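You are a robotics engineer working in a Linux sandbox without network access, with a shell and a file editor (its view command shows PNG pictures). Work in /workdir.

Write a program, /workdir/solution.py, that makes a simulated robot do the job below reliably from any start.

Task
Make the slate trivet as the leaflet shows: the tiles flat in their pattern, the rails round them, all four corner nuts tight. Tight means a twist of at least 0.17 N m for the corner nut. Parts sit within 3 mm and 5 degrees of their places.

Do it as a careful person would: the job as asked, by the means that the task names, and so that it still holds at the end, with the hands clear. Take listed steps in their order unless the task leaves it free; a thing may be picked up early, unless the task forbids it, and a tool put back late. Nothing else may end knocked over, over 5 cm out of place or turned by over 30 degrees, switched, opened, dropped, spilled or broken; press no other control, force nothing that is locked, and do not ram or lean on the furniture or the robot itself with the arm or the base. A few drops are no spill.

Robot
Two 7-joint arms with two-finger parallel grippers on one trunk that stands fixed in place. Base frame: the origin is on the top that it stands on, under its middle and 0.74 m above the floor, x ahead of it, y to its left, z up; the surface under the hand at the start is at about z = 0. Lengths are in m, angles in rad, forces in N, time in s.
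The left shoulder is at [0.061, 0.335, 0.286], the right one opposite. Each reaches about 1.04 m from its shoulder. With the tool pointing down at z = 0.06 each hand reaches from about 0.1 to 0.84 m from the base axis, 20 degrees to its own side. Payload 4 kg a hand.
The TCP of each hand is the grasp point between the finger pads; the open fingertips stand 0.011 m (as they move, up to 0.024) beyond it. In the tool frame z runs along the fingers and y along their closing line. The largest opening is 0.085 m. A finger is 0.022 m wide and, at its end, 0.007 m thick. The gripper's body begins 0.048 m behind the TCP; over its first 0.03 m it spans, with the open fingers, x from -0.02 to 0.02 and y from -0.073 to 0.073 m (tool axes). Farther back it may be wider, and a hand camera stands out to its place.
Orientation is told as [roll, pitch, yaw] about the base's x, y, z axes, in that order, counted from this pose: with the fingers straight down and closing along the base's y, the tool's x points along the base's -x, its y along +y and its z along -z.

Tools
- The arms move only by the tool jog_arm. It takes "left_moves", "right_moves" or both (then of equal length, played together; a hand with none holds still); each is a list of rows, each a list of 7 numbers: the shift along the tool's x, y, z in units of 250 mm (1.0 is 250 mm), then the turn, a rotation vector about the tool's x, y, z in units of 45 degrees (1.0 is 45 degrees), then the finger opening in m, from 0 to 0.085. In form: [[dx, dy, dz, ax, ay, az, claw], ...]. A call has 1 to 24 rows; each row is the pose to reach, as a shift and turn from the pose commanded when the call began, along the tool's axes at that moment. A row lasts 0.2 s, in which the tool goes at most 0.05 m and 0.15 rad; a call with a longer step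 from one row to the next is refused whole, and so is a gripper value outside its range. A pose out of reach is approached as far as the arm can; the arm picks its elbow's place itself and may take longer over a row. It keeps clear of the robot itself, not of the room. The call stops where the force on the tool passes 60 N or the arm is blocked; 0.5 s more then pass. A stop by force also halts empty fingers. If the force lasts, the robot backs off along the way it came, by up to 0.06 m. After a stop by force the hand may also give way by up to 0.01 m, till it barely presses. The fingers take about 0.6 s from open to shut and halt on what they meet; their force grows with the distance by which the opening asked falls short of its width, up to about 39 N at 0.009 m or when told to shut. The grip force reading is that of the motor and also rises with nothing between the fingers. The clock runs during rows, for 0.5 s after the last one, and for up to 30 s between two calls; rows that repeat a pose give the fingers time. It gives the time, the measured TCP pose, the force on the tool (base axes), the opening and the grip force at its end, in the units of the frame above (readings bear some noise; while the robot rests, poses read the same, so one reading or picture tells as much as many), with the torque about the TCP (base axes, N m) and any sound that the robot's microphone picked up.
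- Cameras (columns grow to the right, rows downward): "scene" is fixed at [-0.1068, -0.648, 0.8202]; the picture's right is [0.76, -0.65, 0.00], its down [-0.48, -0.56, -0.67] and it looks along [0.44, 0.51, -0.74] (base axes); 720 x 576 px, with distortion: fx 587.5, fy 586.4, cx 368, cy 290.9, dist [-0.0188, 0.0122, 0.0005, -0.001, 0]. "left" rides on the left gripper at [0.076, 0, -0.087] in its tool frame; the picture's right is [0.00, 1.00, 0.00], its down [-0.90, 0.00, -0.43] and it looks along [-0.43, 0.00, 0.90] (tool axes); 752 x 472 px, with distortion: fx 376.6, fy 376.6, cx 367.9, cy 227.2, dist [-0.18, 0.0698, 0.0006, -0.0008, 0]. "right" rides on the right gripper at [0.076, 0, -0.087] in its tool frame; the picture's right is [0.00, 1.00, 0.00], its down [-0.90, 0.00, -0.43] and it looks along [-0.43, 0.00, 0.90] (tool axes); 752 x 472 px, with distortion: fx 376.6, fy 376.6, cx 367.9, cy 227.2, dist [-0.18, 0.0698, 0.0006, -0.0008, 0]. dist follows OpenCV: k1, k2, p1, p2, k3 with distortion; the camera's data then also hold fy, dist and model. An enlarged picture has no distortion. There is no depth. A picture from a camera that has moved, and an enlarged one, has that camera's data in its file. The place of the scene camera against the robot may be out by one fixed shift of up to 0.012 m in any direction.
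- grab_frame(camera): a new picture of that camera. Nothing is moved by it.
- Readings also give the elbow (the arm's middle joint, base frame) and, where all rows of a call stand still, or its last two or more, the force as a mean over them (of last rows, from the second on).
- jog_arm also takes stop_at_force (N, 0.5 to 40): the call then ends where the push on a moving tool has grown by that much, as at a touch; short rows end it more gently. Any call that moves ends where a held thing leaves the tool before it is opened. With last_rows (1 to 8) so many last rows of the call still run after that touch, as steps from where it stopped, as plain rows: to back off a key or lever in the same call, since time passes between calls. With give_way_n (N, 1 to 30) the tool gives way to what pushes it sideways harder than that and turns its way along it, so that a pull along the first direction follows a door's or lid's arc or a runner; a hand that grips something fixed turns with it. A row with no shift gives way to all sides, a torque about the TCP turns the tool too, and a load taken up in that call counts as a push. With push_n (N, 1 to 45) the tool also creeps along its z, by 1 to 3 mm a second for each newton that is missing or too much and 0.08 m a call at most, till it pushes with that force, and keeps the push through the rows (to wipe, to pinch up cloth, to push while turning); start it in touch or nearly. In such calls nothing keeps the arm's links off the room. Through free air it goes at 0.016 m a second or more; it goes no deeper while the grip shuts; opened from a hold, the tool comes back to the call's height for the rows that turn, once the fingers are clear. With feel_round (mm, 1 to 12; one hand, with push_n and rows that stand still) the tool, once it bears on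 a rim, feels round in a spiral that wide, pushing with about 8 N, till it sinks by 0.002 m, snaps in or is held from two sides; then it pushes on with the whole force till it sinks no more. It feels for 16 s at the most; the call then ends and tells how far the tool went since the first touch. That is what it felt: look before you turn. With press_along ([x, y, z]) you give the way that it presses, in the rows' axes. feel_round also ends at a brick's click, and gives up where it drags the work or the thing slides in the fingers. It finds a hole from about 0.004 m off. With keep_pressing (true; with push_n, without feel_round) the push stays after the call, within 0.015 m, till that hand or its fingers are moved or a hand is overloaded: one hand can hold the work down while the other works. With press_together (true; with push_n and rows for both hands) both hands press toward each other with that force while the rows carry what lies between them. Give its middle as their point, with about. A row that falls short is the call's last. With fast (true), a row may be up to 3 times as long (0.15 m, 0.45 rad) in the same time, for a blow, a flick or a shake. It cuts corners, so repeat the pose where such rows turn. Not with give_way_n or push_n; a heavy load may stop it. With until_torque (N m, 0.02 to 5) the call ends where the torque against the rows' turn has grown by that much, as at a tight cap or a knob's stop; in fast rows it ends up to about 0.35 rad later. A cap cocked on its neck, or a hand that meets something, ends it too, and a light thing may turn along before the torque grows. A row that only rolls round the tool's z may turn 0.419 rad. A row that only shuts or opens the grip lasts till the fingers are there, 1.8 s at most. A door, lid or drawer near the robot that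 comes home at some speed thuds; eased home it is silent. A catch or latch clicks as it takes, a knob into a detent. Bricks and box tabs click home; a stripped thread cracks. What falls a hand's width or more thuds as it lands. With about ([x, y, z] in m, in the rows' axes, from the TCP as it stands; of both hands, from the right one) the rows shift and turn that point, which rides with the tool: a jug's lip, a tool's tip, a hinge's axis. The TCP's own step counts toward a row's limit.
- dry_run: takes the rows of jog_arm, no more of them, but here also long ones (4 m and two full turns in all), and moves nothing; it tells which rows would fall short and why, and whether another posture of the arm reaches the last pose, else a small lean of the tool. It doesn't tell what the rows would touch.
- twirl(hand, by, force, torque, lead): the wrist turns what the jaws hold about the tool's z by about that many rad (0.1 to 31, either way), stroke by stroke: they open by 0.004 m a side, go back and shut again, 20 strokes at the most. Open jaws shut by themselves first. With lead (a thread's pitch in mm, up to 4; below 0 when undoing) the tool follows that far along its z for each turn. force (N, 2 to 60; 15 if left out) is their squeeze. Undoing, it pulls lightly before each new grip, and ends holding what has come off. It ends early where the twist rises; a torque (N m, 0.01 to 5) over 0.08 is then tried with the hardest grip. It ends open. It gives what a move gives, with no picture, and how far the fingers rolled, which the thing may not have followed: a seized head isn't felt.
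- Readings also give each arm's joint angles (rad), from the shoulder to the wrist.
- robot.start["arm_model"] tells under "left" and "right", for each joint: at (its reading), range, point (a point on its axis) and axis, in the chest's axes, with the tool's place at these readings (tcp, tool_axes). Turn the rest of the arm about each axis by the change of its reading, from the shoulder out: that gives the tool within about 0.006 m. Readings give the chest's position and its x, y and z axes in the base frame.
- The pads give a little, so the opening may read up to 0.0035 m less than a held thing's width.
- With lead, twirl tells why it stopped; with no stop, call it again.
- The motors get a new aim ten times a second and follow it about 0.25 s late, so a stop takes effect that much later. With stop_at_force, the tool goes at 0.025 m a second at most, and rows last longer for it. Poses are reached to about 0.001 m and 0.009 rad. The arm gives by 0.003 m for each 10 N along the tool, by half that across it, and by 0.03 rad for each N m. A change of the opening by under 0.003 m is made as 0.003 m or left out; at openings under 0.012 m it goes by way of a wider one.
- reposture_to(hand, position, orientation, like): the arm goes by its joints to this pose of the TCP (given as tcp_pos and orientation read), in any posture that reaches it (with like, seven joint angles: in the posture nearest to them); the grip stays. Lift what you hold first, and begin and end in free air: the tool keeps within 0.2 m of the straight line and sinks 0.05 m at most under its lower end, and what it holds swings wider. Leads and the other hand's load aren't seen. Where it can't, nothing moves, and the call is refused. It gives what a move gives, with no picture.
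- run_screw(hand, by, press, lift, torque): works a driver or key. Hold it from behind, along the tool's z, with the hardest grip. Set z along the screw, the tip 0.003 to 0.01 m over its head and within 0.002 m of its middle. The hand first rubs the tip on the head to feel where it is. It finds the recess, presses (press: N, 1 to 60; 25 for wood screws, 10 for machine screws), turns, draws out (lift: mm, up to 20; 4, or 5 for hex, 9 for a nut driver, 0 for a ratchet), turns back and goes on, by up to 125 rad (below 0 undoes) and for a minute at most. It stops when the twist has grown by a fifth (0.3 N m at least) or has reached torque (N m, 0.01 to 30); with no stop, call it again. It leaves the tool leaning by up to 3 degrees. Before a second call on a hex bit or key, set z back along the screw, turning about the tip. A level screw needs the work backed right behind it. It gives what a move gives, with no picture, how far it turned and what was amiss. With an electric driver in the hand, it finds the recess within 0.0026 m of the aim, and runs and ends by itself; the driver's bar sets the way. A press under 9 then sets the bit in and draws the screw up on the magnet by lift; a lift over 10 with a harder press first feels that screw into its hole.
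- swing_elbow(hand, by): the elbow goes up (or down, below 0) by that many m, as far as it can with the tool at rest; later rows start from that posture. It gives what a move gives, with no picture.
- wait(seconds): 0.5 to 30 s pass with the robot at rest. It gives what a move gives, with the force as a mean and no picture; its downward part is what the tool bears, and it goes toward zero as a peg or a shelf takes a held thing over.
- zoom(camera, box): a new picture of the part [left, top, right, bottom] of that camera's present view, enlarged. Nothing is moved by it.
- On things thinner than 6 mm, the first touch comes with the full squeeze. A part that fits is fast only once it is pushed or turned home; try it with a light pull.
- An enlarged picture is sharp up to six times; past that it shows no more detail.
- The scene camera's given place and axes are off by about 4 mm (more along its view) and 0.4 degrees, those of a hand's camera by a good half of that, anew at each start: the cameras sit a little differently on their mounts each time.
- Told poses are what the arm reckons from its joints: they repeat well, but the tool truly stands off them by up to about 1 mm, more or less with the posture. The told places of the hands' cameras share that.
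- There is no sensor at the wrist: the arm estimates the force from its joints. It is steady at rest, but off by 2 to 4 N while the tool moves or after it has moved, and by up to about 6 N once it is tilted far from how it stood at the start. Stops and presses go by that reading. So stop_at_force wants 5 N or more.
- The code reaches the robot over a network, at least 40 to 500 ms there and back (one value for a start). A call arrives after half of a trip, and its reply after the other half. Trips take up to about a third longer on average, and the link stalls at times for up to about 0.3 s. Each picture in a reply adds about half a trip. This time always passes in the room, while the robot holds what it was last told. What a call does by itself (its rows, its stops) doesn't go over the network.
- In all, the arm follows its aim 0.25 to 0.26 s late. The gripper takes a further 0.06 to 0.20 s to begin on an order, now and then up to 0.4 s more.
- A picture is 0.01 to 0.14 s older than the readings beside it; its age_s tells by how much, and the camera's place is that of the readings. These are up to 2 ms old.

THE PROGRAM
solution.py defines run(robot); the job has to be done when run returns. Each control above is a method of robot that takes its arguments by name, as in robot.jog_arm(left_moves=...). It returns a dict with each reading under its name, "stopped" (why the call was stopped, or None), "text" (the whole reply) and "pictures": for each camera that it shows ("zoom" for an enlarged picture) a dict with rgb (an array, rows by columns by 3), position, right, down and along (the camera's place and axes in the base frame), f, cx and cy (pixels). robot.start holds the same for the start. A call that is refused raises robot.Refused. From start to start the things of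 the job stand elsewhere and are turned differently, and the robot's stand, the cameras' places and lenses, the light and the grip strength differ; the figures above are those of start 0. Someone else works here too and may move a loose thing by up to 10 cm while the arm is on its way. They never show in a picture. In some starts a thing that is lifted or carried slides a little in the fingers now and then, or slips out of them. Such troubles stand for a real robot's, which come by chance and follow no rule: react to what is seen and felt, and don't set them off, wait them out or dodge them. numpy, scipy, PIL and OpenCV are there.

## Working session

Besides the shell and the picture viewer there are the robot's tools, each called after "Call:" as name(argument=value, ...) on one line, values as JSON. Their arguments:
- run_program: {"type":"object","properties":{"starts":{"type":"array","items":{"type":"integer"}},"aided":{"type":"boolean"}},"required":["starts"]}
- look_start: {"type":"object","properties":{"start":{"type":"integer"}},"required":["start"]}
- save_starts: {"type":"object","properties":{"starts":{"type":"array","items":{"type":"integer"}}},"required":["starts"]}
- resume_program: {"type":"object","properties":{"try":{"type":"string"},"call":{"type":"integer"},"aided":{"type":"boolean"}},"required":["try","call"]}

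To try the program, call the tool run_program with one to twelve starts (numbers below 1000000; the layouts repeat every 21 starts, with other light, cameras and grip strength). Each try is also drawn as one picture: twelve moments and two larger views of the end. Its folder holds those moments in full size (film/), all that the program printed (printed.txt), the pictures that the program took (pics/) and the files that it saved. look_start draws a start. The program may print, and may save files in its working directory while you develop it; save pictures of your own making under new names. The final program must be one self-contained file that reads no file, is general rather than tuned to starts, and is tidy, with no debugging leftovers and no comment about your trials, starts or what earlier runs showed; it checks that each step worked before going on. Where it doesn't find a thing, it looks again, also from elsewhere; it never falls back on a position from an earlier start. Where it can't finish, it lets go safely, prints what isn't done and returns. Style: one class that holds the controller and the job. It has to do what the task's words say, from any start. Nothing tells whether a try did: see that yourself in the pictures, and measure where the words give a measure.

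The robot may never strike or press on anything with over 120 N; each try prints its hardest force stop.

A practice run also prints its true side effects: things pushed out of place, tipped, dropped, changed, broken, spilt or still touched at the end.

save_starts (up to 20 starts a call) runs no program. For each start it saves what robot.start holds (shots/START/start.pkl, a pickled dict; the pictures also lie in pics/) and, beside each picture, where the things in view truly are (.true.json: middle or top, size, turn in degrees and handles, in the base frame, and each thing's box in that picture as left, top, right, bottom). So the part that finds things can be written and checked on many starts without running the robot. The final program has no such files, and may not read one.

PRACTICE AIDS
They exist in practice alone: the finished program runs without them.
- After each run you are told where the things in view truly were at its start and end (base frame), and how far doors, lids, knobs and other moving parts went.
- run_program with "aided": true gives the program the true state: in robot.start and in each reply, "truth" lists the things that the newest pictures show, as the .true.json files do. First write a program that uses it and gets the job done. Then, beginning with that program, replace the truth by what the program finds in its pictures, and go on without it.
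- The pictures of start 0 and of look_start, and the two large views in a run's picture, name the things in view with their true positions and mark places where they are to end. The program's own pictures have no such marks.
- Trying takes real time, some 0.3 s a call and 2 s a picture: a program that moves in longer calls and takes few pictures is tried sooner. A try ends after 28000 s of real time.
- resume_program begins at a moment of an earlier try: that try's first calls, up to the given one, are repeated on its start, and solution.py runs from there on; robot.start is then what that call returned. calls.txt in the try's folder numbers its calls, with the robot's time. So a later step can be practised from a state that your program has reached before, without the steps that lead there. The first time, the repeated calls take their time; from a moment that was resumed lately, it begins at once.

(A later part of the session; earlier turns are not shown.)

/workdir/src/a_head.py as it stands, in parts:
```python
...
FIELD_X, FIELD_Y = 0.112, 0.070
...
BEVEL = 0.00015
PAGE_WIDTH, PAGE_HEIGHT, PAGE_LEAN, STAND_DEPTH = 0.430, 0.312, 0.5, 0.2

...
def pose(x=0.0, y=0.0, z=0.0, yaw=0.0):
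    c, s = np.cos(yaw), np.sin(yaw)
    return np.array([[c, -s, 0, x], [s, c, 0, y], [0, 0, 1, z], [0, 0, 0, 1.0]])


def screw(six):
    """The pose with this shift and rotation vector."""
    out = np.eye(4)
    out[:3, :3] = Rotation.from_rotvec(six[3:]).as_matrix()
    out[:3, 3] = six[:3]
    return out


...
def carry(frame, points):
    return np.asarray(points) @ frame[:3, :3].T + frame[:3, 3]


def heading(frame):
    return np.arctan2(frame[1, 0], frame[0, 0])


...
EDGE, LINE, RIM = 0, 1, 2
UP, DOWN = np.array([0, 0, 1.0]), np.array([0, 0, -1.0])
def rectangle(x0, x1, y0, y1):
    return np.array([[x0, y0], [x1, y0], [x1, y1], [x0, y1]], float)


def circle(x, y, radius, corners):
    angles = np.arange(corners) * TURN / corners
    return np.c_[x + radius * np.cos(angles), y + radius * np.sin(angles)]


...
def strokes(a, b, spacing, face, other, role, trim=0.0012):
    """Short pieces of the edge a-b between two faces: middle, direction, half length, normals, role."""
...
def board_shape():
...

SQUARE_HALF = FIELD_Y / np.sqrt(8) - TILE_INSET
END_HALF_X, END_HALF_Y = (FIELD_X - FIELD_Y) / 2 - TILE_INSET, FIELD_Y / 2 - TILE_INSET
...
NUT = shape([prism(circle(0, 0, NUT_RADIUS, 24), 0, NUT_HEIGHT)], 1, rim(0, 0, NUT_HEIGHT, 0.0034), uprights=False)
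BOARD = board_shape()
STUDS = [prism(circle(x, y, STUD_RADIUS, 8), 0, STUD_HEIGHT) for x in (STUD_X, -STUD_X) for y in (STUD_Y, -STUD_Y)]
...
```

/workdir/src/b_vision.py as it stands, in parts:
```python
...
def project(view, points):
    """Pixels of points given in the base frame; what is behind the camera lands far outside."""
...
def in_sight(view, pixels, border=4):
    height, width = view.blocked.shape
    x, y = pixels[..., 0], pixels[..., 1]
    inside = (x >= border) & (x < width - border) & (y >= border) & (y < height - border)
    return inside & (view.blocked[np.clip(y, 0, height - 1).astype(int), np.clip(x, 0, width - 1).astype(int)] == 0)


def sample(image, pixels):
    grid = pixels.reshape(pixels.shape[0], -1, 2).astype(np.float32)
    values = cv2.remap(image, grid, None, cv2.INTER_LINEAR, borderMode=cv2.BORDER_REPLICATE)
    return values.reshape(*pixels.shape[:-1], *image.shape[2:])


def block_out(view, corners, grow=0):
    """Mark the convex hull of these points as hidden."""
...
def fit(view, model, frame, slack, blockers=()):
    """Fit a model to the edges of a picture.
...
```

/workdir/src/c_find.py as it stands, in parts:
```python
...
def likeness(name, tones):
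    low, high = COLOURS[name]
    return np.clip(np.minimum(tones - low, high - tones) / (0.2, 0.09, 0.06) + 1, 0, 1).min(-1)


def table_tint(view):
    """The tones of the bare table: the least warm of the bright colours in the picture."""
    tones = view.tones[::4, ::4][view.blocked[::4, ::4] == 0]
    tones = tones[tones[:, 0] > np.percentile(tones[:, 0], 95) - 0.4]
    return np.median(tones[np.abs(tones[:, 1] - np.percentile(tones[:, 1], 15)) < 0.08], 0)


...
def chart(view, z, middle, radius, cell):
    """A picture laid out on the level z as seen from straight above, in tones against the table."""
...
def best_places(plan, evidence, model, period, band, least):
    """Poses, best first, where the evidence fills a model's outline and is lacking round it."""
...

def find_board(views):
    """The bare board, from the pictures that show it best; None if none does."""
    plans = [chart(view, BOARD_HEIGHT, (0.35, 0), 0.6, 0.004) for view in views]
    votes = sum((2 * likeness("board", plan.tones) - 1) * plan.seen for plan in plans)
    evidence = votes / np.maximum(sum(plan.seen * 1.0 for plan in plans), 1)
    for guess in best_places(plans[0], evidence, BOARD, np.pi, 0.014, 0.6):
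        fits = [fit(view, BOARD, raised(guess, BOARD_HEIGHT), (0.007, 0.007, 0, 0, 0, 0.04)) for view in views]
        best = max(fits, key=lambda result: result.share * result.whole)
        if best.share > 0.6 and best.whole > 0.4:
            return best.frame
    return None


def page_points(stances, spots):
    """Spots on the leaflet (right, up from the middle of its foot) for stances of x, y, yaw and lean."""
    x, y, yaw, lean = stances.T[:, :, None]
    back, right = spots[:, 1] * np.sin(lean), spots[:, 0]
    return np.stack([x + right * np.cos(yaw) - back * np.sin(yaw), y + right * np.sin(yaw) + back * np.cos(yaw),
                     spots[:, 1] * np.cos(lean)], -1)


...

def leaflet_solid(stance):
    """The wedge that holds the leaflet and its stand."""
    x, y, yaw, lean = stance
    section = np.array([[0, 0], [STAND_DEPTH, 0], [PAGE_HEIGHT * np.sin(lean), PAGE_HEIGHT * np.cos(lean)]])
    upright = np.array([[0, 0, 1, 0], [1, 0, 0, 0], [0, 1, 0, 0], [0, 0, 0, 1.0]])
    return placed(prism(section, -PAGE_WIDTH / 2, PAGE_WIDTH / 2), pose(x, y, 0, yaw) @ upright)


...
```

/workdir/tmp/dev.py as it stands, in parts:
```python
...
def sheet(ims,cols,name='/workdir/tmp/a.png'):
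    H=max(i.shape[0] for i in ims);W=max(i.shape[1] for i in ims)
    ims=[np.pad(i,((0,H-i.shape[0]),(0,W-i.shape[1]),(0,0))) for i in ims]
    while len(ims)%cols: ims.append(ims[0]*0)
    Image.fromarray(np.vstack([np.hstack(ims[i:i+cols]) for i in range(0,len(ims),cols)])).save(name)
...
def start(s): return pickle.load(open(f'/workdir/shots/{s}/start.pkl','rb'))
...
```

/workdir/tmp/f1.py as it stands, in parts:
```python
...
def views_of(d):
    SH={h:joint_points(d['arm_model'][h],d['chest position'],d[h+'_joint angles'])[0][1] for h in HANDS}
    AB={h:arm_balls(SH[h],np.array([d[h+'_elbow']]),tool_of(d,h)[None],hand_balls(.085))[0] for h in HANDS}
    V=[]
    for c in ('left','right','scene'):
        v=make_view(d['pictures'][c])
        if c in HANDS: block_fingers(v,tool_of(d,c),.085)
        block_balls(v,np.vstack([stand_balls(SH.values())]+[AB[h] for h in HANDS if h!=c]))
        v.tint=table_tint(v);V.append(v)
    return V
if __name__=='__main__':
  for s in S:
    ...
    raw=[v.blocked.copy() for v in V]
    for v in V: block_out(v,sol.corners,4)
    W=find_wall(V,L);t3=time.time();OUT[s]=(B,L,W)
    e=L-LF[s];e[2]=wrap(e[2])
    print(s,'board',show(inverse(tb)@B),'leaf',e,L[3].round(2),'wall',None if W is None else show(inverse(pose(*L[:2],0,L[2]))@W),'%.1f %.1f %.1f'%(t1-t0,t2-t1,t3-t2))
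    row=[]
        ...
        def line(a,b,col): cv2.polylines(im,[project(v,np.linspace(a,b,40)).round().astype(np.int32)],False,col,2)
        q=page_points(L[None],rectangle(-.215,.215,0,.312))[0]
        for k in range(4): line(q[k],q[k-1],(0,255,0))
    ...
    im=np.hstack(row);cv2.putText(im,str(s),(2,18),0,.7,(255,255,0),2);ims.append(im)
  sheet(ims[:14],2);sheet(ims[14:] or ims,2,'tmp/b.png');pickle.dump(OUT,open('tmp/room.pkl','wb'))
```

View /workdir/tmp/a.png

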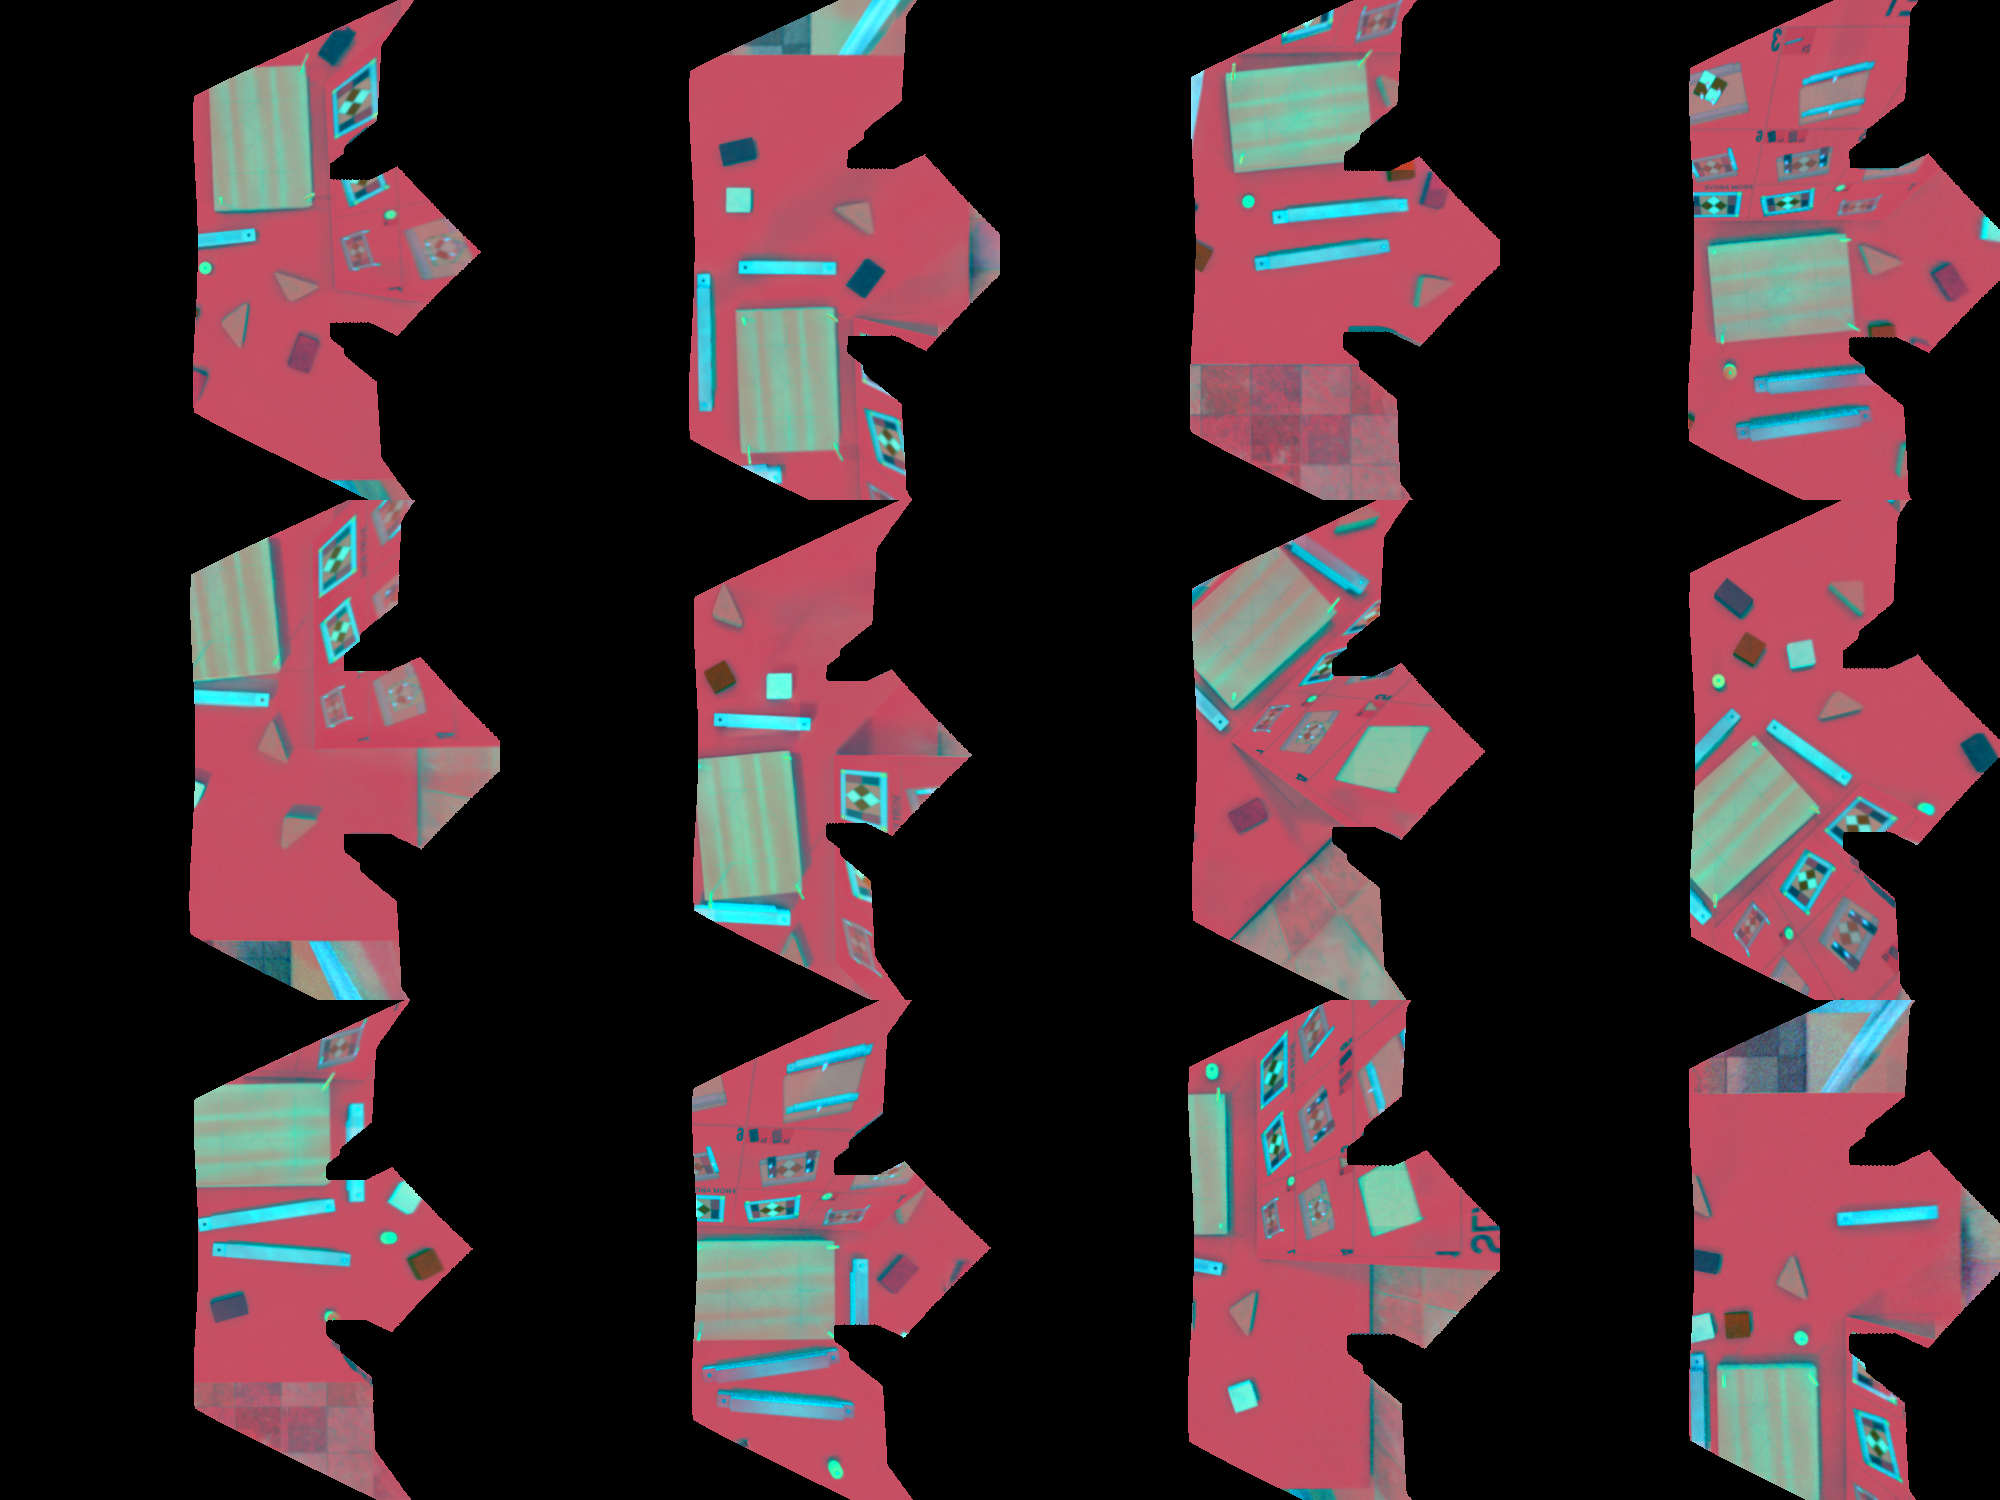

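```bash
cd /workdir; python - <<'E'
p='/workdir/src/c_find.py';s=open(p).read()
a=s.index("def page_points");b=s.index("def leaflet_solid")
s=s[:a]+'''def page_frame(stance):
    """The leaflet's axes (x right, y up the page, from the middle of its foot) for its x, y, yaw and lean."""
    return pose(*stance[:2], 0.002, stance[2]) @ screw([0, 0, 0, np.pi / 2 - stance[3], 0, 0])


def drawing_score(views, stances):
    """For each stance of the leaflet, how many drawings on white paper are seen where they should be."""
    cell = [(0, 0), (0.02, 0.01), (-0.02, 0.01), (0.02, -0.01), (-0.02, -0.01),
            (0.058, -0.02), (-0.058, -0.02), (0.058, 0.005), (-0.058, 0.005)]
    right, up = np.array([(x + dx, y + dy) for x, y in PAGE_DRAWINGS for dx, dy in cell]).T
    x, y, yaw, lean = stances.T[:, :, None]
    points = np.stack([x + right * np.cos(yaw) - up * np.sin(lean) * np.sin(yaw),
                       y + right * np.sin(yaw) + up * np.sin(lean) * np.cos(yaw), up * np.cos(lean)], -1)
    total = 0
    for view in views:
        pixels = project(view, points).reshape(len(stances), -1, len(cell), 2)
        seen, tones = in_sight(view, pixels), sample(view.tones, pixels) - view.tint
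        white = tones[..., 0] - 1.5 * np.abs(tones[..., 1])
        paper = np.where(seen[..., 5:], white[..., 5:], 1).min(2)
        ink = (np.clip((paper[..., None] - white[..., :5]) / 0.25 - 0.4, -0.5, 1) * seen[..., :5]).mean(2)
        total = total + (np.where(paper > -0.9, ink, -0.3) * seen[..., 5:].mean(2) ** 0.5).sum(1)
    return total


def find_leaflet(views, board):
    """The stance of the leaflet along a side of the board; None if it isn't seen."""
    dice, spread = np.random.default_rng(0), np.array([0.01, 0.01, 0.04, 0.03])
    along, back, turn, lean = dice.uniform((-0.2, 0.1, -0.3, 0.42), (0.2, 0.25, 0.3, 0.6), (16000, 4)).T
    side = dice.choice([-1, 1], len(along))
    feet = carry(board, np.c_[along, back * side, 0 * along])
    stances = np.c_[feet[:, :2], heading(board) + turn + np.pi * (side < 0), lean]
    for scale in (1, 1, 0.5, 0.25):
        stances = stances[np.argsort(-drawing_score(views, stances))[:100]]
        stances = np.vstack([stances, stances.repeat(20, 0) + dice.normal(size=(2000, 4)) * spread * scale])
    scores = drawing_score(views, stances)
    if scores.max() < 2.5:
        return None
    guess = stances[scores.argmax()]
    fits = [(view, fit(view, PAGE, page_frame(guess), (0.008, 0.005, 0.008, 0.03, 0.03, 0.01))) for view in views]

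    def misfit(stance):
        rows = [misses(view, result, page_frame(stance)) for view, result in fits if result.share > 0.5]
        return np.concatenate(rows + [(stance - guess) / spread])

    return least_squares(misfit, guess, x_scale=spread, loss="soft_l1").x


'''+s[b:]
open(p,'w').write(s)
p='/workdir/src/b_vision.py';s=open(p).read()
s+='''

def misses(view, result, frame):
    """By how many millimetres the edges found in a fit miss the model, were it at this pose."""
    points = carry(frame, result.edges[result.good, :3])
    across = ((project(view, points) - result.pixels[result.good]) * result.normals[result.good]).sum(1)
    return 1000 * across * np.linalg.norm(points - view.frame[:3, 3], axis=1) / view.focal[0]
'''
open(p,'w').write(s)
p='/workdir/src/a_head.py';s=open(p).read()
s=s.replace("PAGE_WIDTH, PAGE_HEIGHT, PAGE_LEAN, STAND_DEPTH = 0.430, 0.312, 0.5, 0.2","PAGE_WIDTH, PAGE_HEIGHT, STAND_DEPTH = 0.430, 0.312, 0.2\nPAGE_DRAWINGS = list(itertools.product((-0.137, 0, 0.138), (0.047, 0.134, 0.226)))")
s=s.replace('''SQUARE_HALF = FIELD_Y''','''def page_shape():
    xs, ys = np.linspace(-0.2055, 0.2055, 4), np.linspace(0.007, 0.281, 4)
    lines = [((x, ys[0]), (x, ys[-1])) for x in xs] + [((xs[0], y), (xs[-1], y)) for y in ys]
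    return Item(solids=[], edges=np.array([row for p, q in lines for row in strokes([*p, 0], [*q, 0], 0.02, UP, UP, LINE)]))


SQUARE_HALF = FIELD_Y''')
s=s.replace("BOARD = board_shape()","BOARD, PAGE = board_shape(), page_shape()")
open(p,'w').write(s)
p='/workdir/tmp/f1.py';s=open(p).read()
s=s.replace("q=page_points(L[None],rectangle(-.215,.215,0,.312))[0]","q=carry(page_frame(L),np.c_[rectangle(-.215,.215,0,.312),np.zeros(4)])")
s=s.replace("L[3].round(2),","L[3].round(2),drawing_score(V,L[None]).round(1),")
s=s.replace("    for v in V: block_out(v,sol.corners,4)\n","    sc=drawing_score(V,L[None]).round(1)\n    for v in V: block_out(v,sol.corners,4)\n").replace("drawing_score(V,L[None]).round(1),'wall'","sc,'wall'")
open(p,'w').write(s)
E
python tmp/f1.py
```

```text
0 board [-0.8 -1.3 0.0 | 0.00 0.00 -179.97] leaf [-0.0018 -0.0127  0.0023  0.059 ] 0.58 [6.5] wall [-15.1 243.5 0.0 | 0.00 0.00 3.55] 0.4 0.7 0.2
1 board [-0.5 1.9 0.0 | 0.00 -0.00 -179.75] leaf [-0.0052 -0.0032 -0.0118  0.0323] 0.57 [13.4] wall [2.6 260.0 0.0 | 0.00 0.00 -0.57] 0.4 0.5 0.2
2 board [-6.9 0.9 -0.0 | 0.00 0.00 -179.41] leaf [ 0.0045 -0.0074  0.005  -0.0599] 0.47 [15.3] wall [-13.6 219.6 0.0 | 0.00 0.00 3.55] 0.3 0.6 0.2
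3 board [-33.2 -33.8 0.0 | 0.00 0.00 -90.57] leaf [-0.3798  0.2359  1.9399  0.0389] 0.62 [2.7] wall [119.7 469.0 0.0 | 0.00 0.00 -14.32] 0.5 0.5 0.2
4 board [-9.4 -8.8 0.0 | -0.00 -0.00 179.61] leaf [ 0.006  -0.0124 -0.0146  0.1093] 0.59 [13.6] wall [2.8 284.0 0.0 | 0.00 0.00 -0.57] 0.3 0.7 0.2
5 board [-0.6 1.0 -0.0 | 0.00 0.00 0.36] leaf [ 0.0011  0.0059 -0.0067  0.0211] 0.49 [15.8] wall [-3.6 256.0 0.0 | 0.00 0.00 0.80] 0.4 0.5 0.2
6 board [0.7 -0.0 0.0 | 0.00 -0.00 179.45] leaf [ 0.0067 -0.0103 -0.0357  0.1178] 0.59 [12.2] wall [-10.1 219.8 0.0 | 0.00 0.00 2.64] 0.3 0.6 0.2
7 board [-1.8 1.2 -0.0 | -0.00 -0.00 -179.86] leaf [-0.0221  0.0088  0.0244 -0.0653] 0.46 [9.2] wall [-10.7 231.8 0.0 | 0.00 0.00 2.64] 0.3 0.5 0.2
8 board [5.8 -19.3 -0.0 | 0.00 0.00 179.13] leaf [ 0.0143 -0.0004 -0.034  -0.0293] 0.43 [5.4] wall [-4.3 196.0 0.0 | 0.00 0.00 1.26] 0.3 0.6 0.2
9 board [4.0 -1.2 0.0 | -0.00 0.00 179.64] leaf [-0.0054 -0.0139  0.0193 -0.0052] 0.55 [16.8] wall [-5.4 243.9 0.0 | 0.00 0.00 1.26] 0.3 0.5 0.2
10 board [-0.1 0.7 0.0 | -0.00 0.00 -179.75] leaf [-0.0047  0.     -0.0079  0.0559] 0.52 [15.1] wall [-11.0 239.7 0.0 | 0.00 0.00 2.64] 0.3 0.6 0.2
11 board [3.4 -3.1 0.0 | -0.00 0.00 179.63] leaf [ 0.004  -0.0044  0.0026 -0.0334] 0.52 [15.2] wall [-1.7 288.0 0.0 | 0.00 0.00 0.34] 0.4 0.5 0.2
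12 board [-3.0 0.7 0.0 | -0.00 -0.00 179.78] leaf [-0.002  -0.0008  0.0076  0.0237] 0.47 [13.3] wall [24.1 226.7 0.0 | 0.00 0.00 -6.07] 0.4 0.7 0.2
13 board [20.8 -10.3 -0.0 | 0.00 0.00 -179.92] leaf [-0.002   0.0225  0.0268  0.0515] 0.56 [11.5] wall [0.4 212.0 0.0 | 0.00 0.00 -0.11] 0.4 0.6 0.2
14 board [-5.6 6.3 0.0 | -0.00 0.00 -179.98] leaf [-0.0055  0.0025  0.0114  0.005 ] 0.5 [12.9] wall [28.2 246.4 0.0 | 0.00 0.00 -6.53] 0.4 0.7 0.2
15 board [-4.9 5.5 -0.0 | 0.00 -0.00 -179.77] leaf [-0.0126  0.0049 -0.0241  0.0826] 0.57 [11.7] wall [9.4 275.8 0.0 | 0.00 0.00 -1.95] 0.4 0.5 0.2
16 board [-9.2 0.0 -0.0 | 0.00 -0.00 179.77] leaf [ 0.0022 -0.0129 -0.0072  0.0068] 0.49 [12.7] wall [-1.4 236.0 0.0 | 0.00 0.00 0.34] 0.3 0.6 0.2
17 board [-3.5 2.8 -0.0 | -0.00 0.00 179.93] leaf [-0.0056  0.0003  0.0107  0.032 ] 0.49 [15.] wall [-37.0 163.9 0.0 | 0.00 0.00 12.72] 0.3 0.5 0.2
18 board [-0.7 -1.7 -0.0 | -0.00 -0.00 179.65] leaf [-0.0015 -0.012  -0.0291  0.0924] 0.57 [16.4] wall [-1.3 220.0 0.0 | 0.00 0.00 0.34] 0.3 0.6 0.2
19 board [0.5 3.4 0.0 | -0.00 -0.00 179.89] leaf [-0.0055  0.001  -0.0358  0.1051] 0.56 [13.9] wall [-49.6 247.1 0.0 | 0.00 0.00 11.34] 0.3 0.5 0.2
21 board [-8.9 4.1 -0.0 | -0.00 0.00 179.82] leaf [ 0.0056 -0.0189 -0.1003 -0.1417] 0.55 [9.8] wall [-11.2 243.7 0.0 | 0.00 0.00 2.64] 0.3 0.6 0.2
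22 board [0.7 3.8 0.0 | 0.00 0.00 -179.88] leaf [-0.0079 -0.0024  0.005   0.0436] 0.56 [15.7] wall [4.7 260.0 0.0 | 0.00 0.00 -1.03] 0.3 0.5 0.2
26 board [8.7 0.6 0.0 | -0.00 -0.00 -0.64] leaf [-0.0048  0.0001  0.0088  0.0375] 0.49 [11.1] wall [4.5 252.0 0.0 | 0.00 0.00 -1.03] 0.3 0.5 0.2
28 board [-0.9 1.7 -0.0 | -0.00 0.00 179.81] leaf [-0.0077 -0.0025 -0.0559 -0.0203] 0.54 [10.2] wall [-32.2 254.0 0.0 | 0.00 0.00 7.22] 0.3 0.5 0.2
36 board [-2.1 3.6 -0.0 | -0.00 -0.00 179.78] leaf [ 0.0044  0.007  -0.0299  0.0276] 0.5 [14.1] wall [7.4 283.9 0.0 | 0.00 0.00 -1.49] 0.4 0.6 0.2
39 board [6.5 1.7 -0.0 | -0.00 -0.00 179.88] leaf [-0.0069  0.001   0.0206  0.0792] 0.57 [16.3] wall [0.4 220.0 0.0 | 0.00 0.00 -0.11] 0.4 0.6 0.2
```

View /workdir/tmp/a.png

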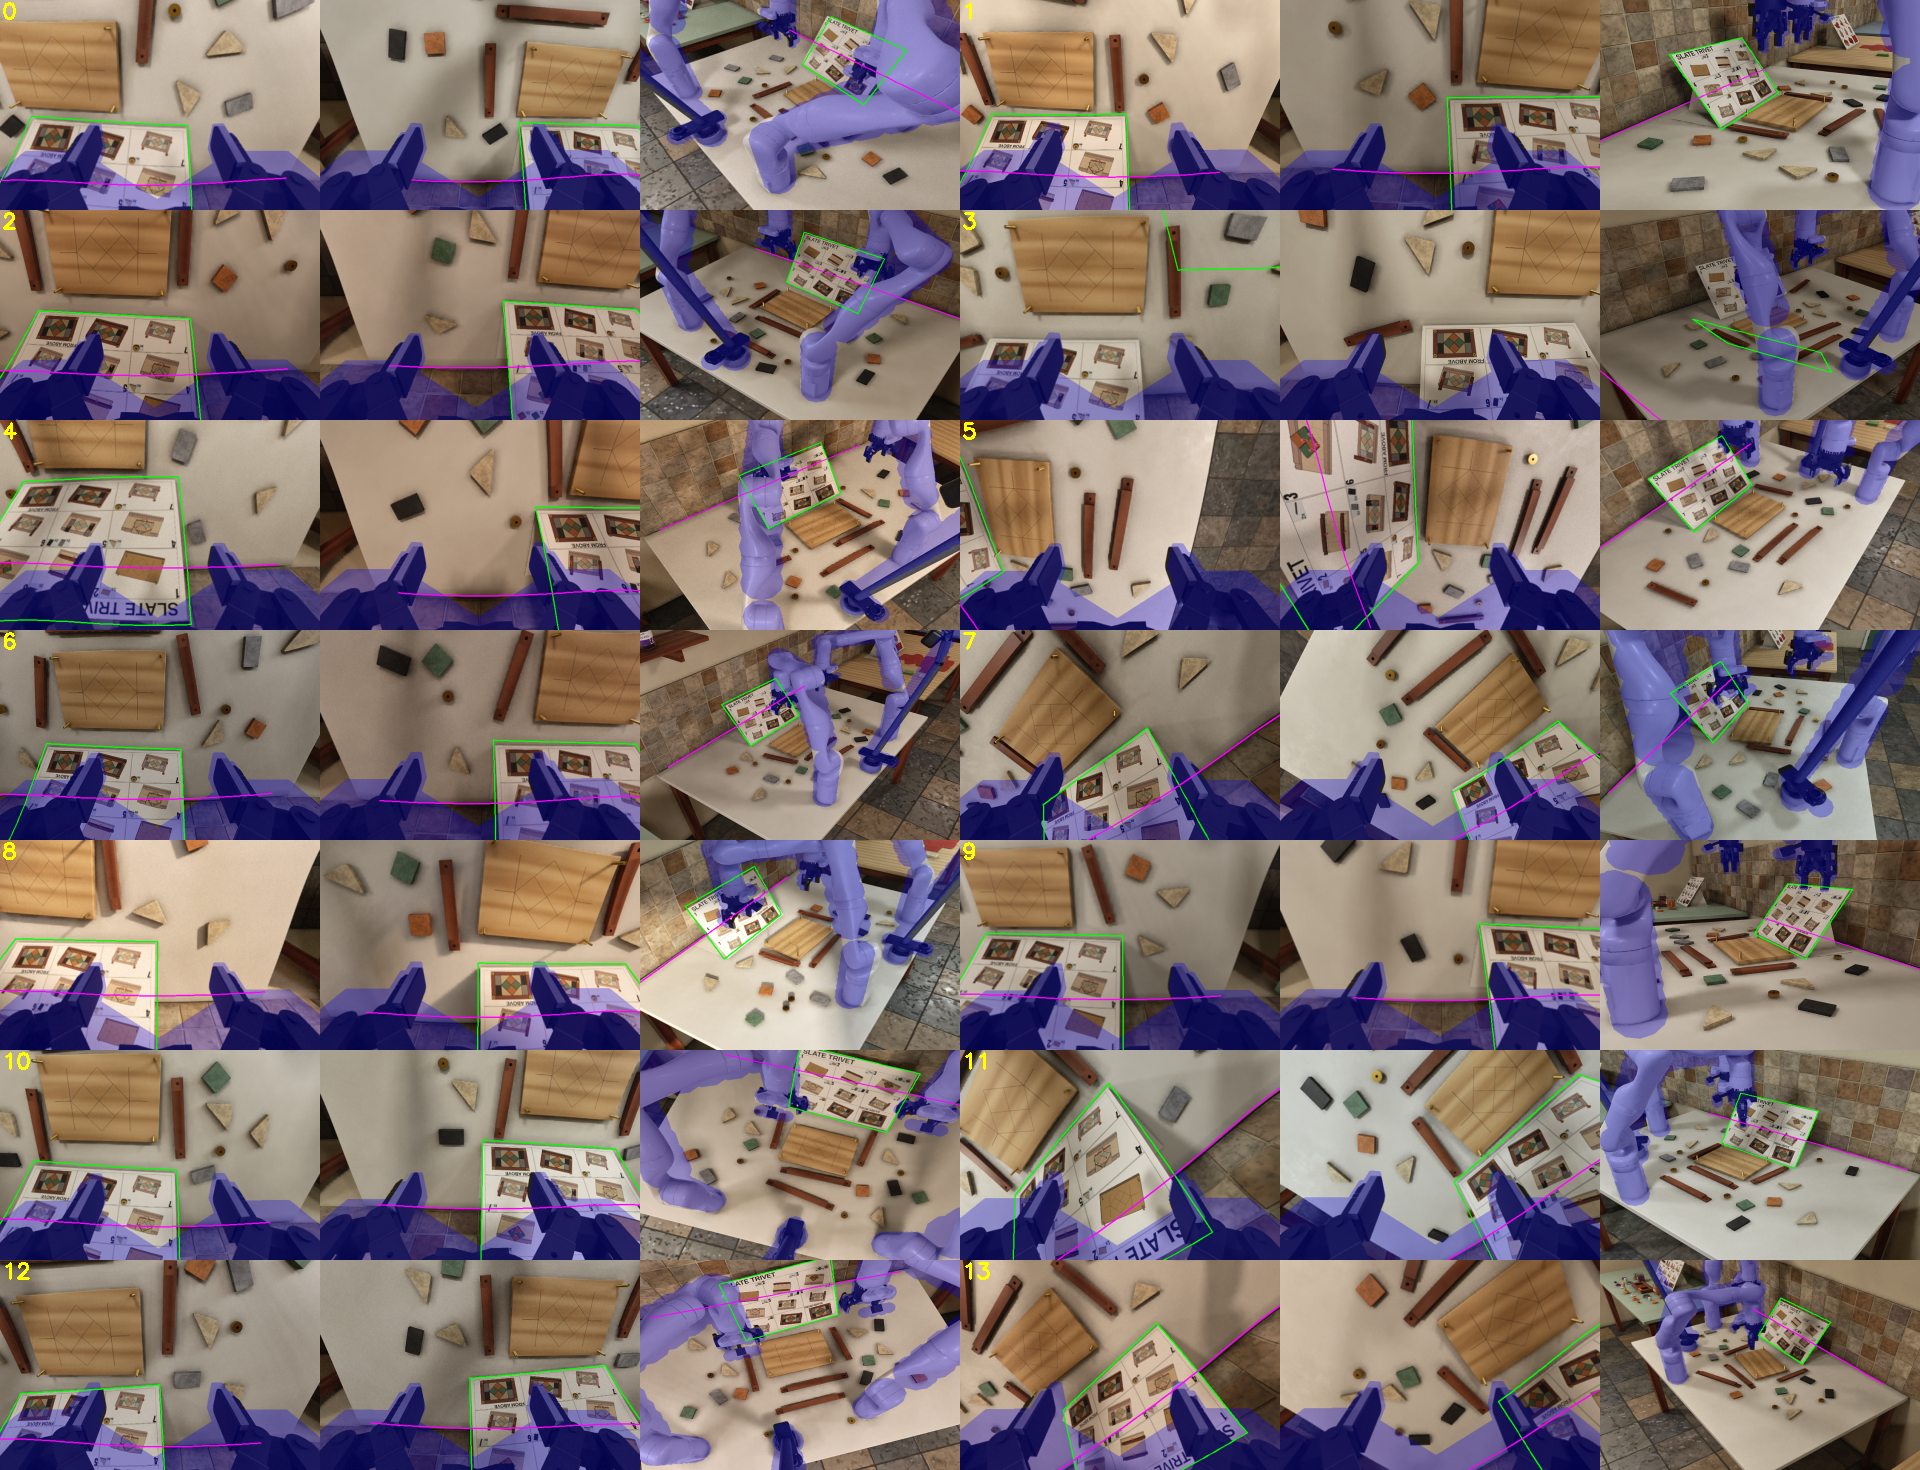

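```bash
cd /workdir; python - <<'E'
p='/workdir/src/c_find.py';s=open(p).read()
a=s.index("def find_board");b=s.index("def page_frame")
s=s[:a]+'''def fit_together(views, model, frame_of, guess, spread, slack):
    """Fit a model whose pose is frame_of(values) to several pictures: the values and how many edges agree."""
    fits = [(view, fit(view, model, frame_of(guess), slack)) for view in views]
    fits = [(view, result) for view, result in fits if result.share > 0.45]

    def misfit(values):
        rows = [view.trust * misses(view, result, frame_of(values)) for view, result in fits]
        return np.concatenate(rows + [(values - guess) / spread])

    values = least_squares(misfit, guess, x_scale=spread, loss="soft_l1").x
    return values, sum(view.trust * result.share ** 2 * result.seen for view, result in fits)


def board_frame(values):
    return pose(values[0], values[1], BOARD_HEIGHT, values[2])


def find_board(views):
    """The pose of the bare board; None if it isn't seen."""
    plans = [chart(view, BOARD_HEIGHT, (0.35, 0), 0.6, 0.004) for view in views]
    weights = [plan.seen * view.trust for plan, view in zip(plans, views)]
    evidence = sum((2 * likeness("board", plan.tones) - 1) * weight for plan, weight in zip(plans, weights))
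    found = [fit_together(views, BOARD, board_frame, np.r_[guess[:2, 3], heading(guess)], np.array([0.01, 0.01, 0.05]),
                          (0.007, 0.007, 0, 0, 0, 0.04))
             for guess in best_places(plans[0], evidence / (sum(weights) + 0.05), BOARD, np.pi, 0.014, 0.6)]
    values, support = max(found, key=lambda pair: pair[1], default=(None, 0))
    return board_frame(values) if support > 25 else None


'''+s[b:]
a=s.index("    if scores.max() < 2.5:");b=s.index("def leaflet_solid")
s=s[:a]+'''    if scores.max() < 4:
        return None
    return fit_together(views, PAGE, page_frame, stances[scores.argmax()], spread, (0.008, 0.005, 0.008, 0.03, 0.03, 0.01))[0]


'''+s[b:]
open(p,'w').write(s)
p='/workdir/tmp/f1.py';s=open(p).read()
s=s.replace("v.tint=table_tint(v);","v.tint=table_tint(v);v.trust=.15 if c=='scene' else 1.;")
open(p,'w').write(s)
E
python tmp/f1.py
```

```text
0 board [-0.5 -2.7 0.0 | 0.00 0.00 179.76] leaf [-0.0004 -0.0119  0.0084  0.0001] 0.52 [8.3] wall [-13.0 239.7 0.0 | 0.00 0.00 3.09] 0.7 0.7 0.2
1 board [-2.2 0.5 0.0 | 0.00 0.00 -179.55] leaf [-0.0062 -0.0062 -0.0042  0.0748] 0.61 [10.8] wall [4.8 264.0 0.0 | 0.00 0.00 -1.03] 0.6 0.6 0.2
2 board [-0.1 -1.4 0.0 | 0.00 0.00 -179.59] leaf [ 0.0045 -0.0082  0.0091 -0.0477] 0.48 [14.8] wall [-12.1 223.7 0.0 | 0.00 0.00 3.09] 0.7 0.7 0.2
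3 board [-0.2 -0.7 0.0 | 0.00 0.00 179.68] leaf [-0.0074  0.0236 -0.0057 -0.0283] 0.55 [8.2] wall [-1.4 232.0 0.0 | 0.00 0.00 0.34] 0.8 0.6 0.2
4 board [1.2 1.9 0.0 | 0.00 0.00 179.56] leaf [ 0.0068 -0.0114 -0.0146  0.0926] 0.57 [13.8] wall [2.8 280.0 0.0 | 0.00 0.00 -0.57] 0.7 0.7 0.2
5 board [-0.9 0.5 0.0 | 0.00 0.00 0.58] leaf [ 0.0044  0.008  -0.0101  0.0426] 0.51 [15.5] wall [-1.6 264.0 0.0 | 0.00 0.00 0.34] 0.7 0.6 0.2
6 board [1.3 2.1 0.0 | 0.00 0.00 179.35] leaf [ 0.0084 -0.0145 -0.0244  0.0917] 0.57 [11.] wall [-6.5 215.9 0.0 | 0.00 0.00 1.72] 0.5 0.6 0.2
7 board [-3.0 2.2 0.0 | 0.00 0.00 -179.99] leaf [-0.0285  0.0078 -0.0146 -0.0626] 0.46 [7.8] wall [-29.7 250.2 0.0 | 0.00 0.00 6.76] 0.6 0.7 0.2
8 board [0.6 0.6 0.0 | 0.00 0.00 179.62] leaf [ 0.0147 -0.0043 -0.0244  0.104 ] 0.56 [5.5] wall [-1.2 192.0 0.0 | 0.00 0.00 0.34] 0.7 0.6 0.2
9 board [3.8 -2.0 0.0 | 0.00 0.00 179.69] leaf [-0.0047 -0.0128  0.0048 -0.0003] 0.56 [17.4] wall [-9.3 243.8 0.0 | 0.00 0.00 2.18] 0.7 0.7 0.2
10 board [1.6 -0.3 0.0 | 0.00 0.00 -179.98] leaf [-0.0049 -0.007   0.0027  0.1209] 0.58 [12.8] wall [-7.2 239.9 0.0 | 0.00 0.00 1.72] 0.6 0.6 0.2
11 board [1.8 -2.2 0.0 | 0.00 0.00 179.62] leaf [ 0.0066 -0.0058  0.0086 -0.0329] 0.53 [13.5] wall [2.9 288.0 0.0 | 0.00 0.00 -0.57] 0.6 0.7 0.2
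12 board [-0.6 0.4 0.0 | 0.00 0.00 179.95] leaf [-0.0079  0.0001 -0.0044  0.0919] 0.54 [14.3] wall [21.2 235.0 0.0 | 0.00 0.00 -5.16] 0.8 0.6 0.3
13 board [4.9 -4.6 0.0 | 0.00 0.00 -179.38] leaf [-0.0003  0.0265  0.0164 -0.0047] 0.5 [12.9] wall [-2.9 208.0 0.0 | 0.00 0.00 0.80] 0.6 0.8 0.2
14 board [-2.0 0.0 0.0 | 0.00 0.00 -179.74] leaf [-0.0072 -0.0002  0.0085  0.0493] 0.55 [12.1] wall [26.7 250.6 0.0 | 0.00 0.00 -6.07] 0.8 0.6 0.2
15 board [2.1 0.4 0.0 | 0.00 0.00 179.43] leaf [-0.0145  0.0075 -0.0277  0.1062] 0.59 [11.1] wall [7.3 279.9 0.0 | 0.00 0.00 -1.49] 0.9 0.8 0.2
16 board [-6.4 2.5 0.0 | 0.00 0.00 178.83] leaf [ 0.0033 -0.015  -0.0085 -0.0169] 0.47 [9.6] wall [-1.4 236.0 0.0 | 0.00 0.00 0.34] 0.6 0.6 0.2
17 board [0.1 3.4 0.0 | 0.00 0.00 -179.46] leaf [-0.0049 -0.002   0.0145  0.0772] 0.54 [15.2] wall [-35.2 168.4 0.0 | 0.00 0.00 11.80] 0.9 0.8 0.3
18 board [-1.2 -0.5 0.0 | 0.00 0.00 179.63] leaf [-0.0025 -0.0145 -0.0199  0.0609] 0.53 [14.7] wall [-1.3 224.0 0.0 | 0.00 0.00 0.34] 0.6 0.6 0.2
19 board [-0.0 3.0 0.0 | 0.00 0.00 179.97] leaf [-0.0067 -0.0056 -0.02    0.209 ] 0.66 [13.3] wall [-45.6 247.8 0.0 | 0.00 0.00 10.43] 0.7 0.8 0.2
21 board [1.4 -2.5 0.0 | 0.00 0.00 179.72] leaf [ 0.004  -0.019  -0.1064 -0.0885] 0.6 [8.8] wall [-13.2 243.6 0.0 | 0.00 0.00 3.09] 0.8 0.6 0.2
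22 board [0.2 3.0 0.0 | 0.00 0.00 -179.91] leaf [-0.0094  0.0006  0.0109  0.0764] 0.59 [15.5] wall [6.8 259.9 0.0 | 0.00 0.00 -1.49] 0.9 0.7 0.2
26 board [1.1 1.7 0.0 | 0.00 0.00 -0.47] leaf [ 0.0038 -0.0048 -0.0246  0.0416] 0.49 [8.8] wall [-3.5 248.0 0.0 | 0.00 0.00 0.80] 0.7 0.6 0.2
28 board [2.4 -0.2 0.0 | 0.00 0.00 -179.92] leaf [-0.0093 -0.0026 -0.0751 -0.0157] 0.54 [10.] wall [-33.7 249.7 0.0 | 0.00 0.00 7.68] 0.6 0.7 0.2
36 board [-1.3 2.8 0.0 | 0.00 0.00 179.51] leaf [ 0.0035  0.0085 -0.0259  0.0295] 0.5 [13.9] wall [7.4 283.9 0.0 | 0.00 0.00 -1.49] 0.8 0.6 0.2
39 board [-1.1 -2.3 0.0 | 0.00 0.00 179.50] leaf [-0.0076  0.0005  0.0211  0.0598] 0.55 [15.9] wall [0.4 224.0 0.0 | 0.00 0.00 -0.11] 0.6 0.7 0.2
```

View /workdir/tmp/b.png

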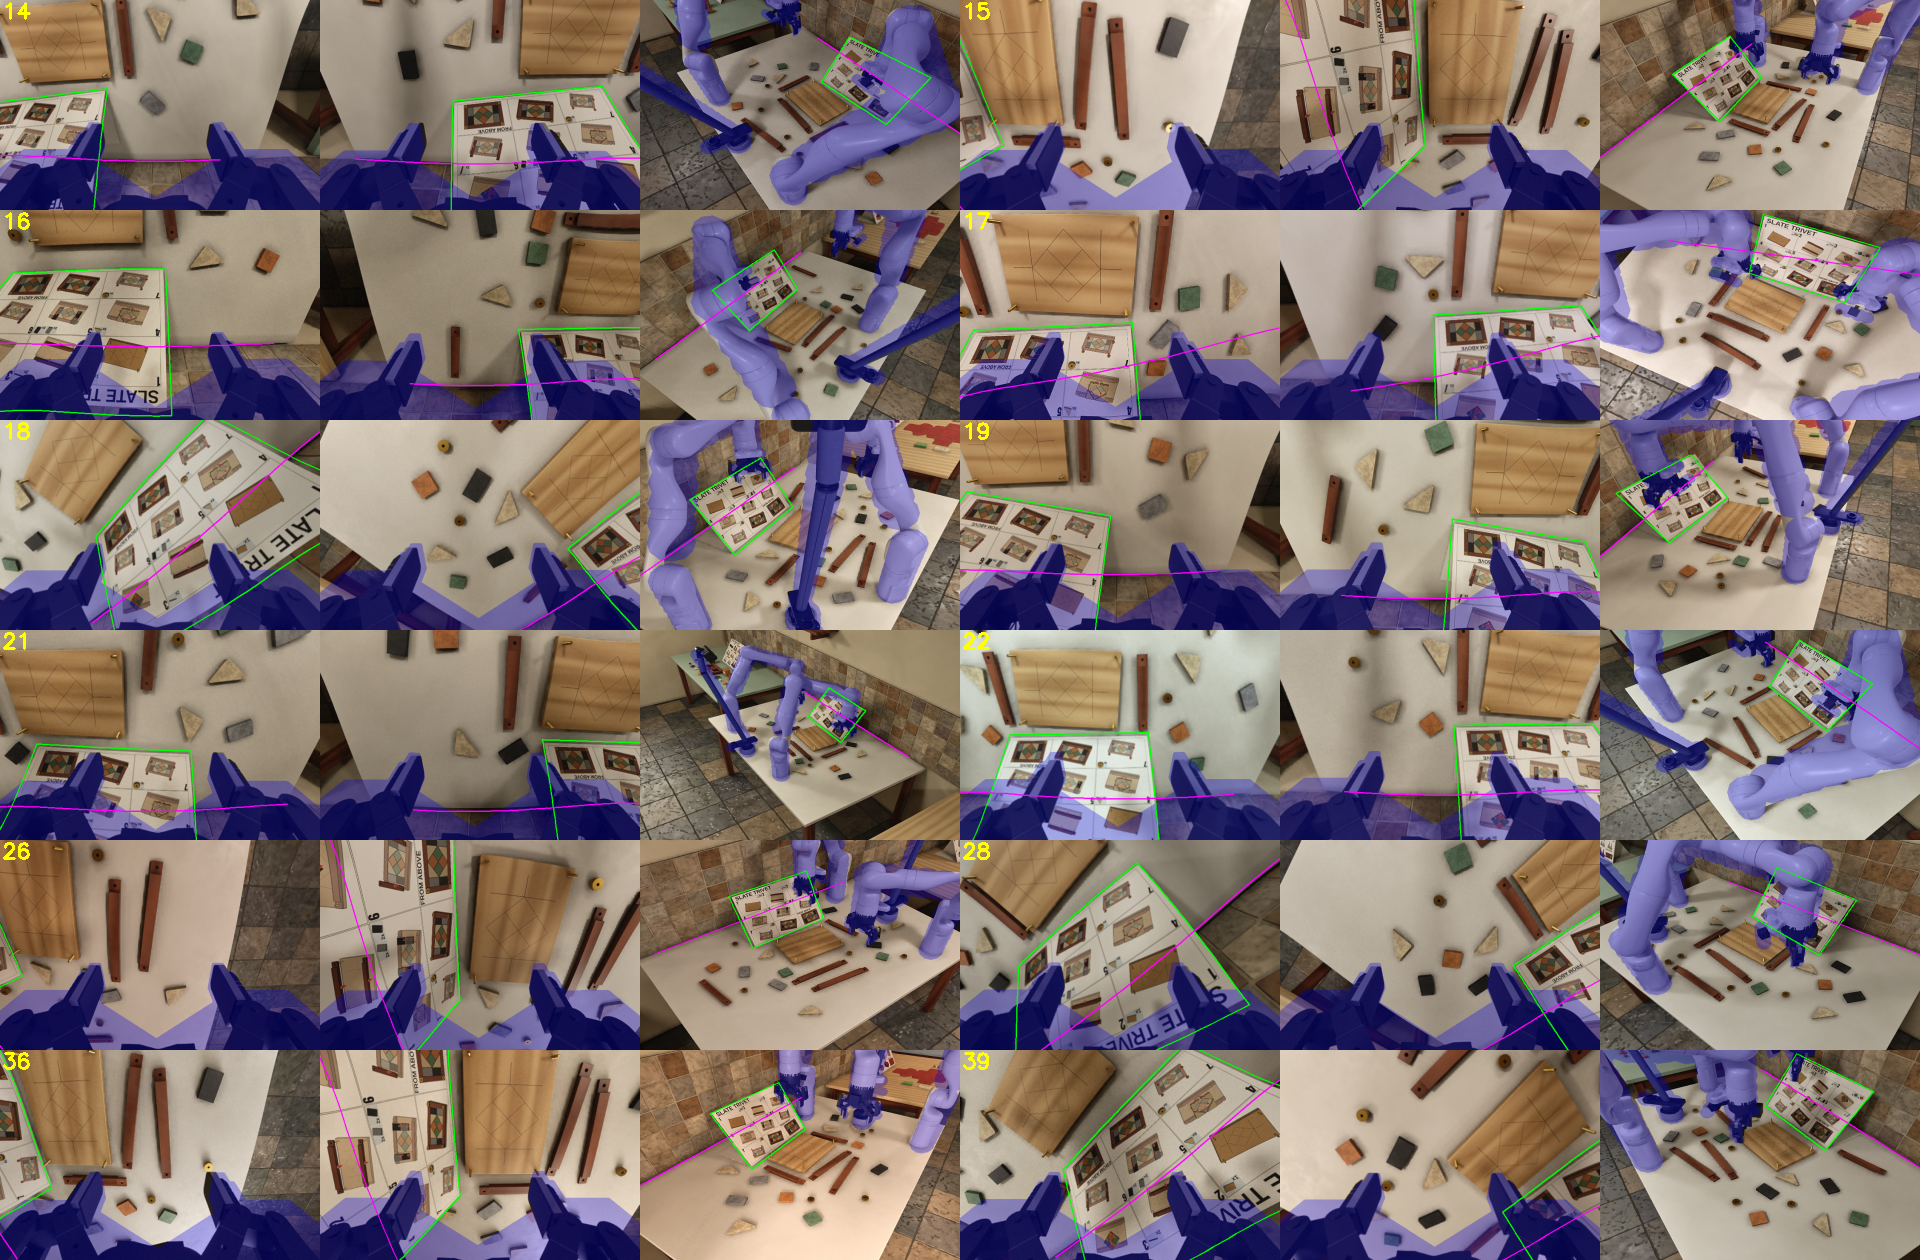

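```bash
cd /workdir; cat > tmp/f2.py <<'E'
src=open('/workdir/tmp/f1.py').read();exec(src[:src.index("if __name__")])
R=pickle.load(open('tmp/room.pkl','rb'));ims=[]
for s in (4,5,11,13,15,16,18,26,28,36,39,7):
    d=start(s);V=views_of(d);L=R[s][1]
    best=None
    for v in V[:2]:
        r=fit(v,PAGE,page_frame(L),(0.008, 0.005, 0.008, 0.04, 0.03, 0.01))
        if best is None or r.seen>best[1].seen: best=(v,r)
    v,r=best;F=r.frame
    print(s,r.seen,round(r.share,2),'lean',np.arcsin(F[2,2]).round(3),'z',F[2,3].round(4),'roll',F[2,0].round(3))
    gx,gy=np.meshgrid(np.linspace(-.24,.24,480),np.linspace(.33,-.02,350))
    px=project(v,carry(F,np.dstack([gx,gy,0*gx])));im=(sample(v.rgb,px)*in_sight(v,px)[...,None]).astype(np.uint8)
    for e in PAGE.edges: cv2.circle(im,(int(round(e[0]*1000+239.5)),int(round(329.5-e[1]*1000))),1,(255,0,0),-1)
    cv2.rectangle(im,(25,18),(455,330),(0,255,0),1);ims.append(im)
sheet(ims,4)
E
python tmp/f2.py
```

```text
4 96 0.62 lean 0.552 z 0.0087 roll 0.008
5 78 0.71 lean 0.583 z -0.0027 roll 0.026
11 61 0.79 lean 0.551 z -0.0023 roll -0.007
13 82 0.87 lean 0.502 z -0.0004 roll 0.008
15 64 0.95 lean 0.509 z -0.0039 roll 0.001
16 91 0.82 lean 0.508 z -0.0112 roll 0.005
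18 116 0.62 lean 0.58 z -0.0116 roll -0.0
26 61 1.0 lean 0.503 z -0.0016 roll -0.002
28 79 0.86 lean 0.513 z -0.0059 roll 0.004
36 63 0.9 lean 0.497 z -0.0044 roll -0.001
39 103 0.87 lean 0.511 z -0.0082 roll 0.003
7 42 1.0 lean 0.495 z -0.0047 roll 0.011
```

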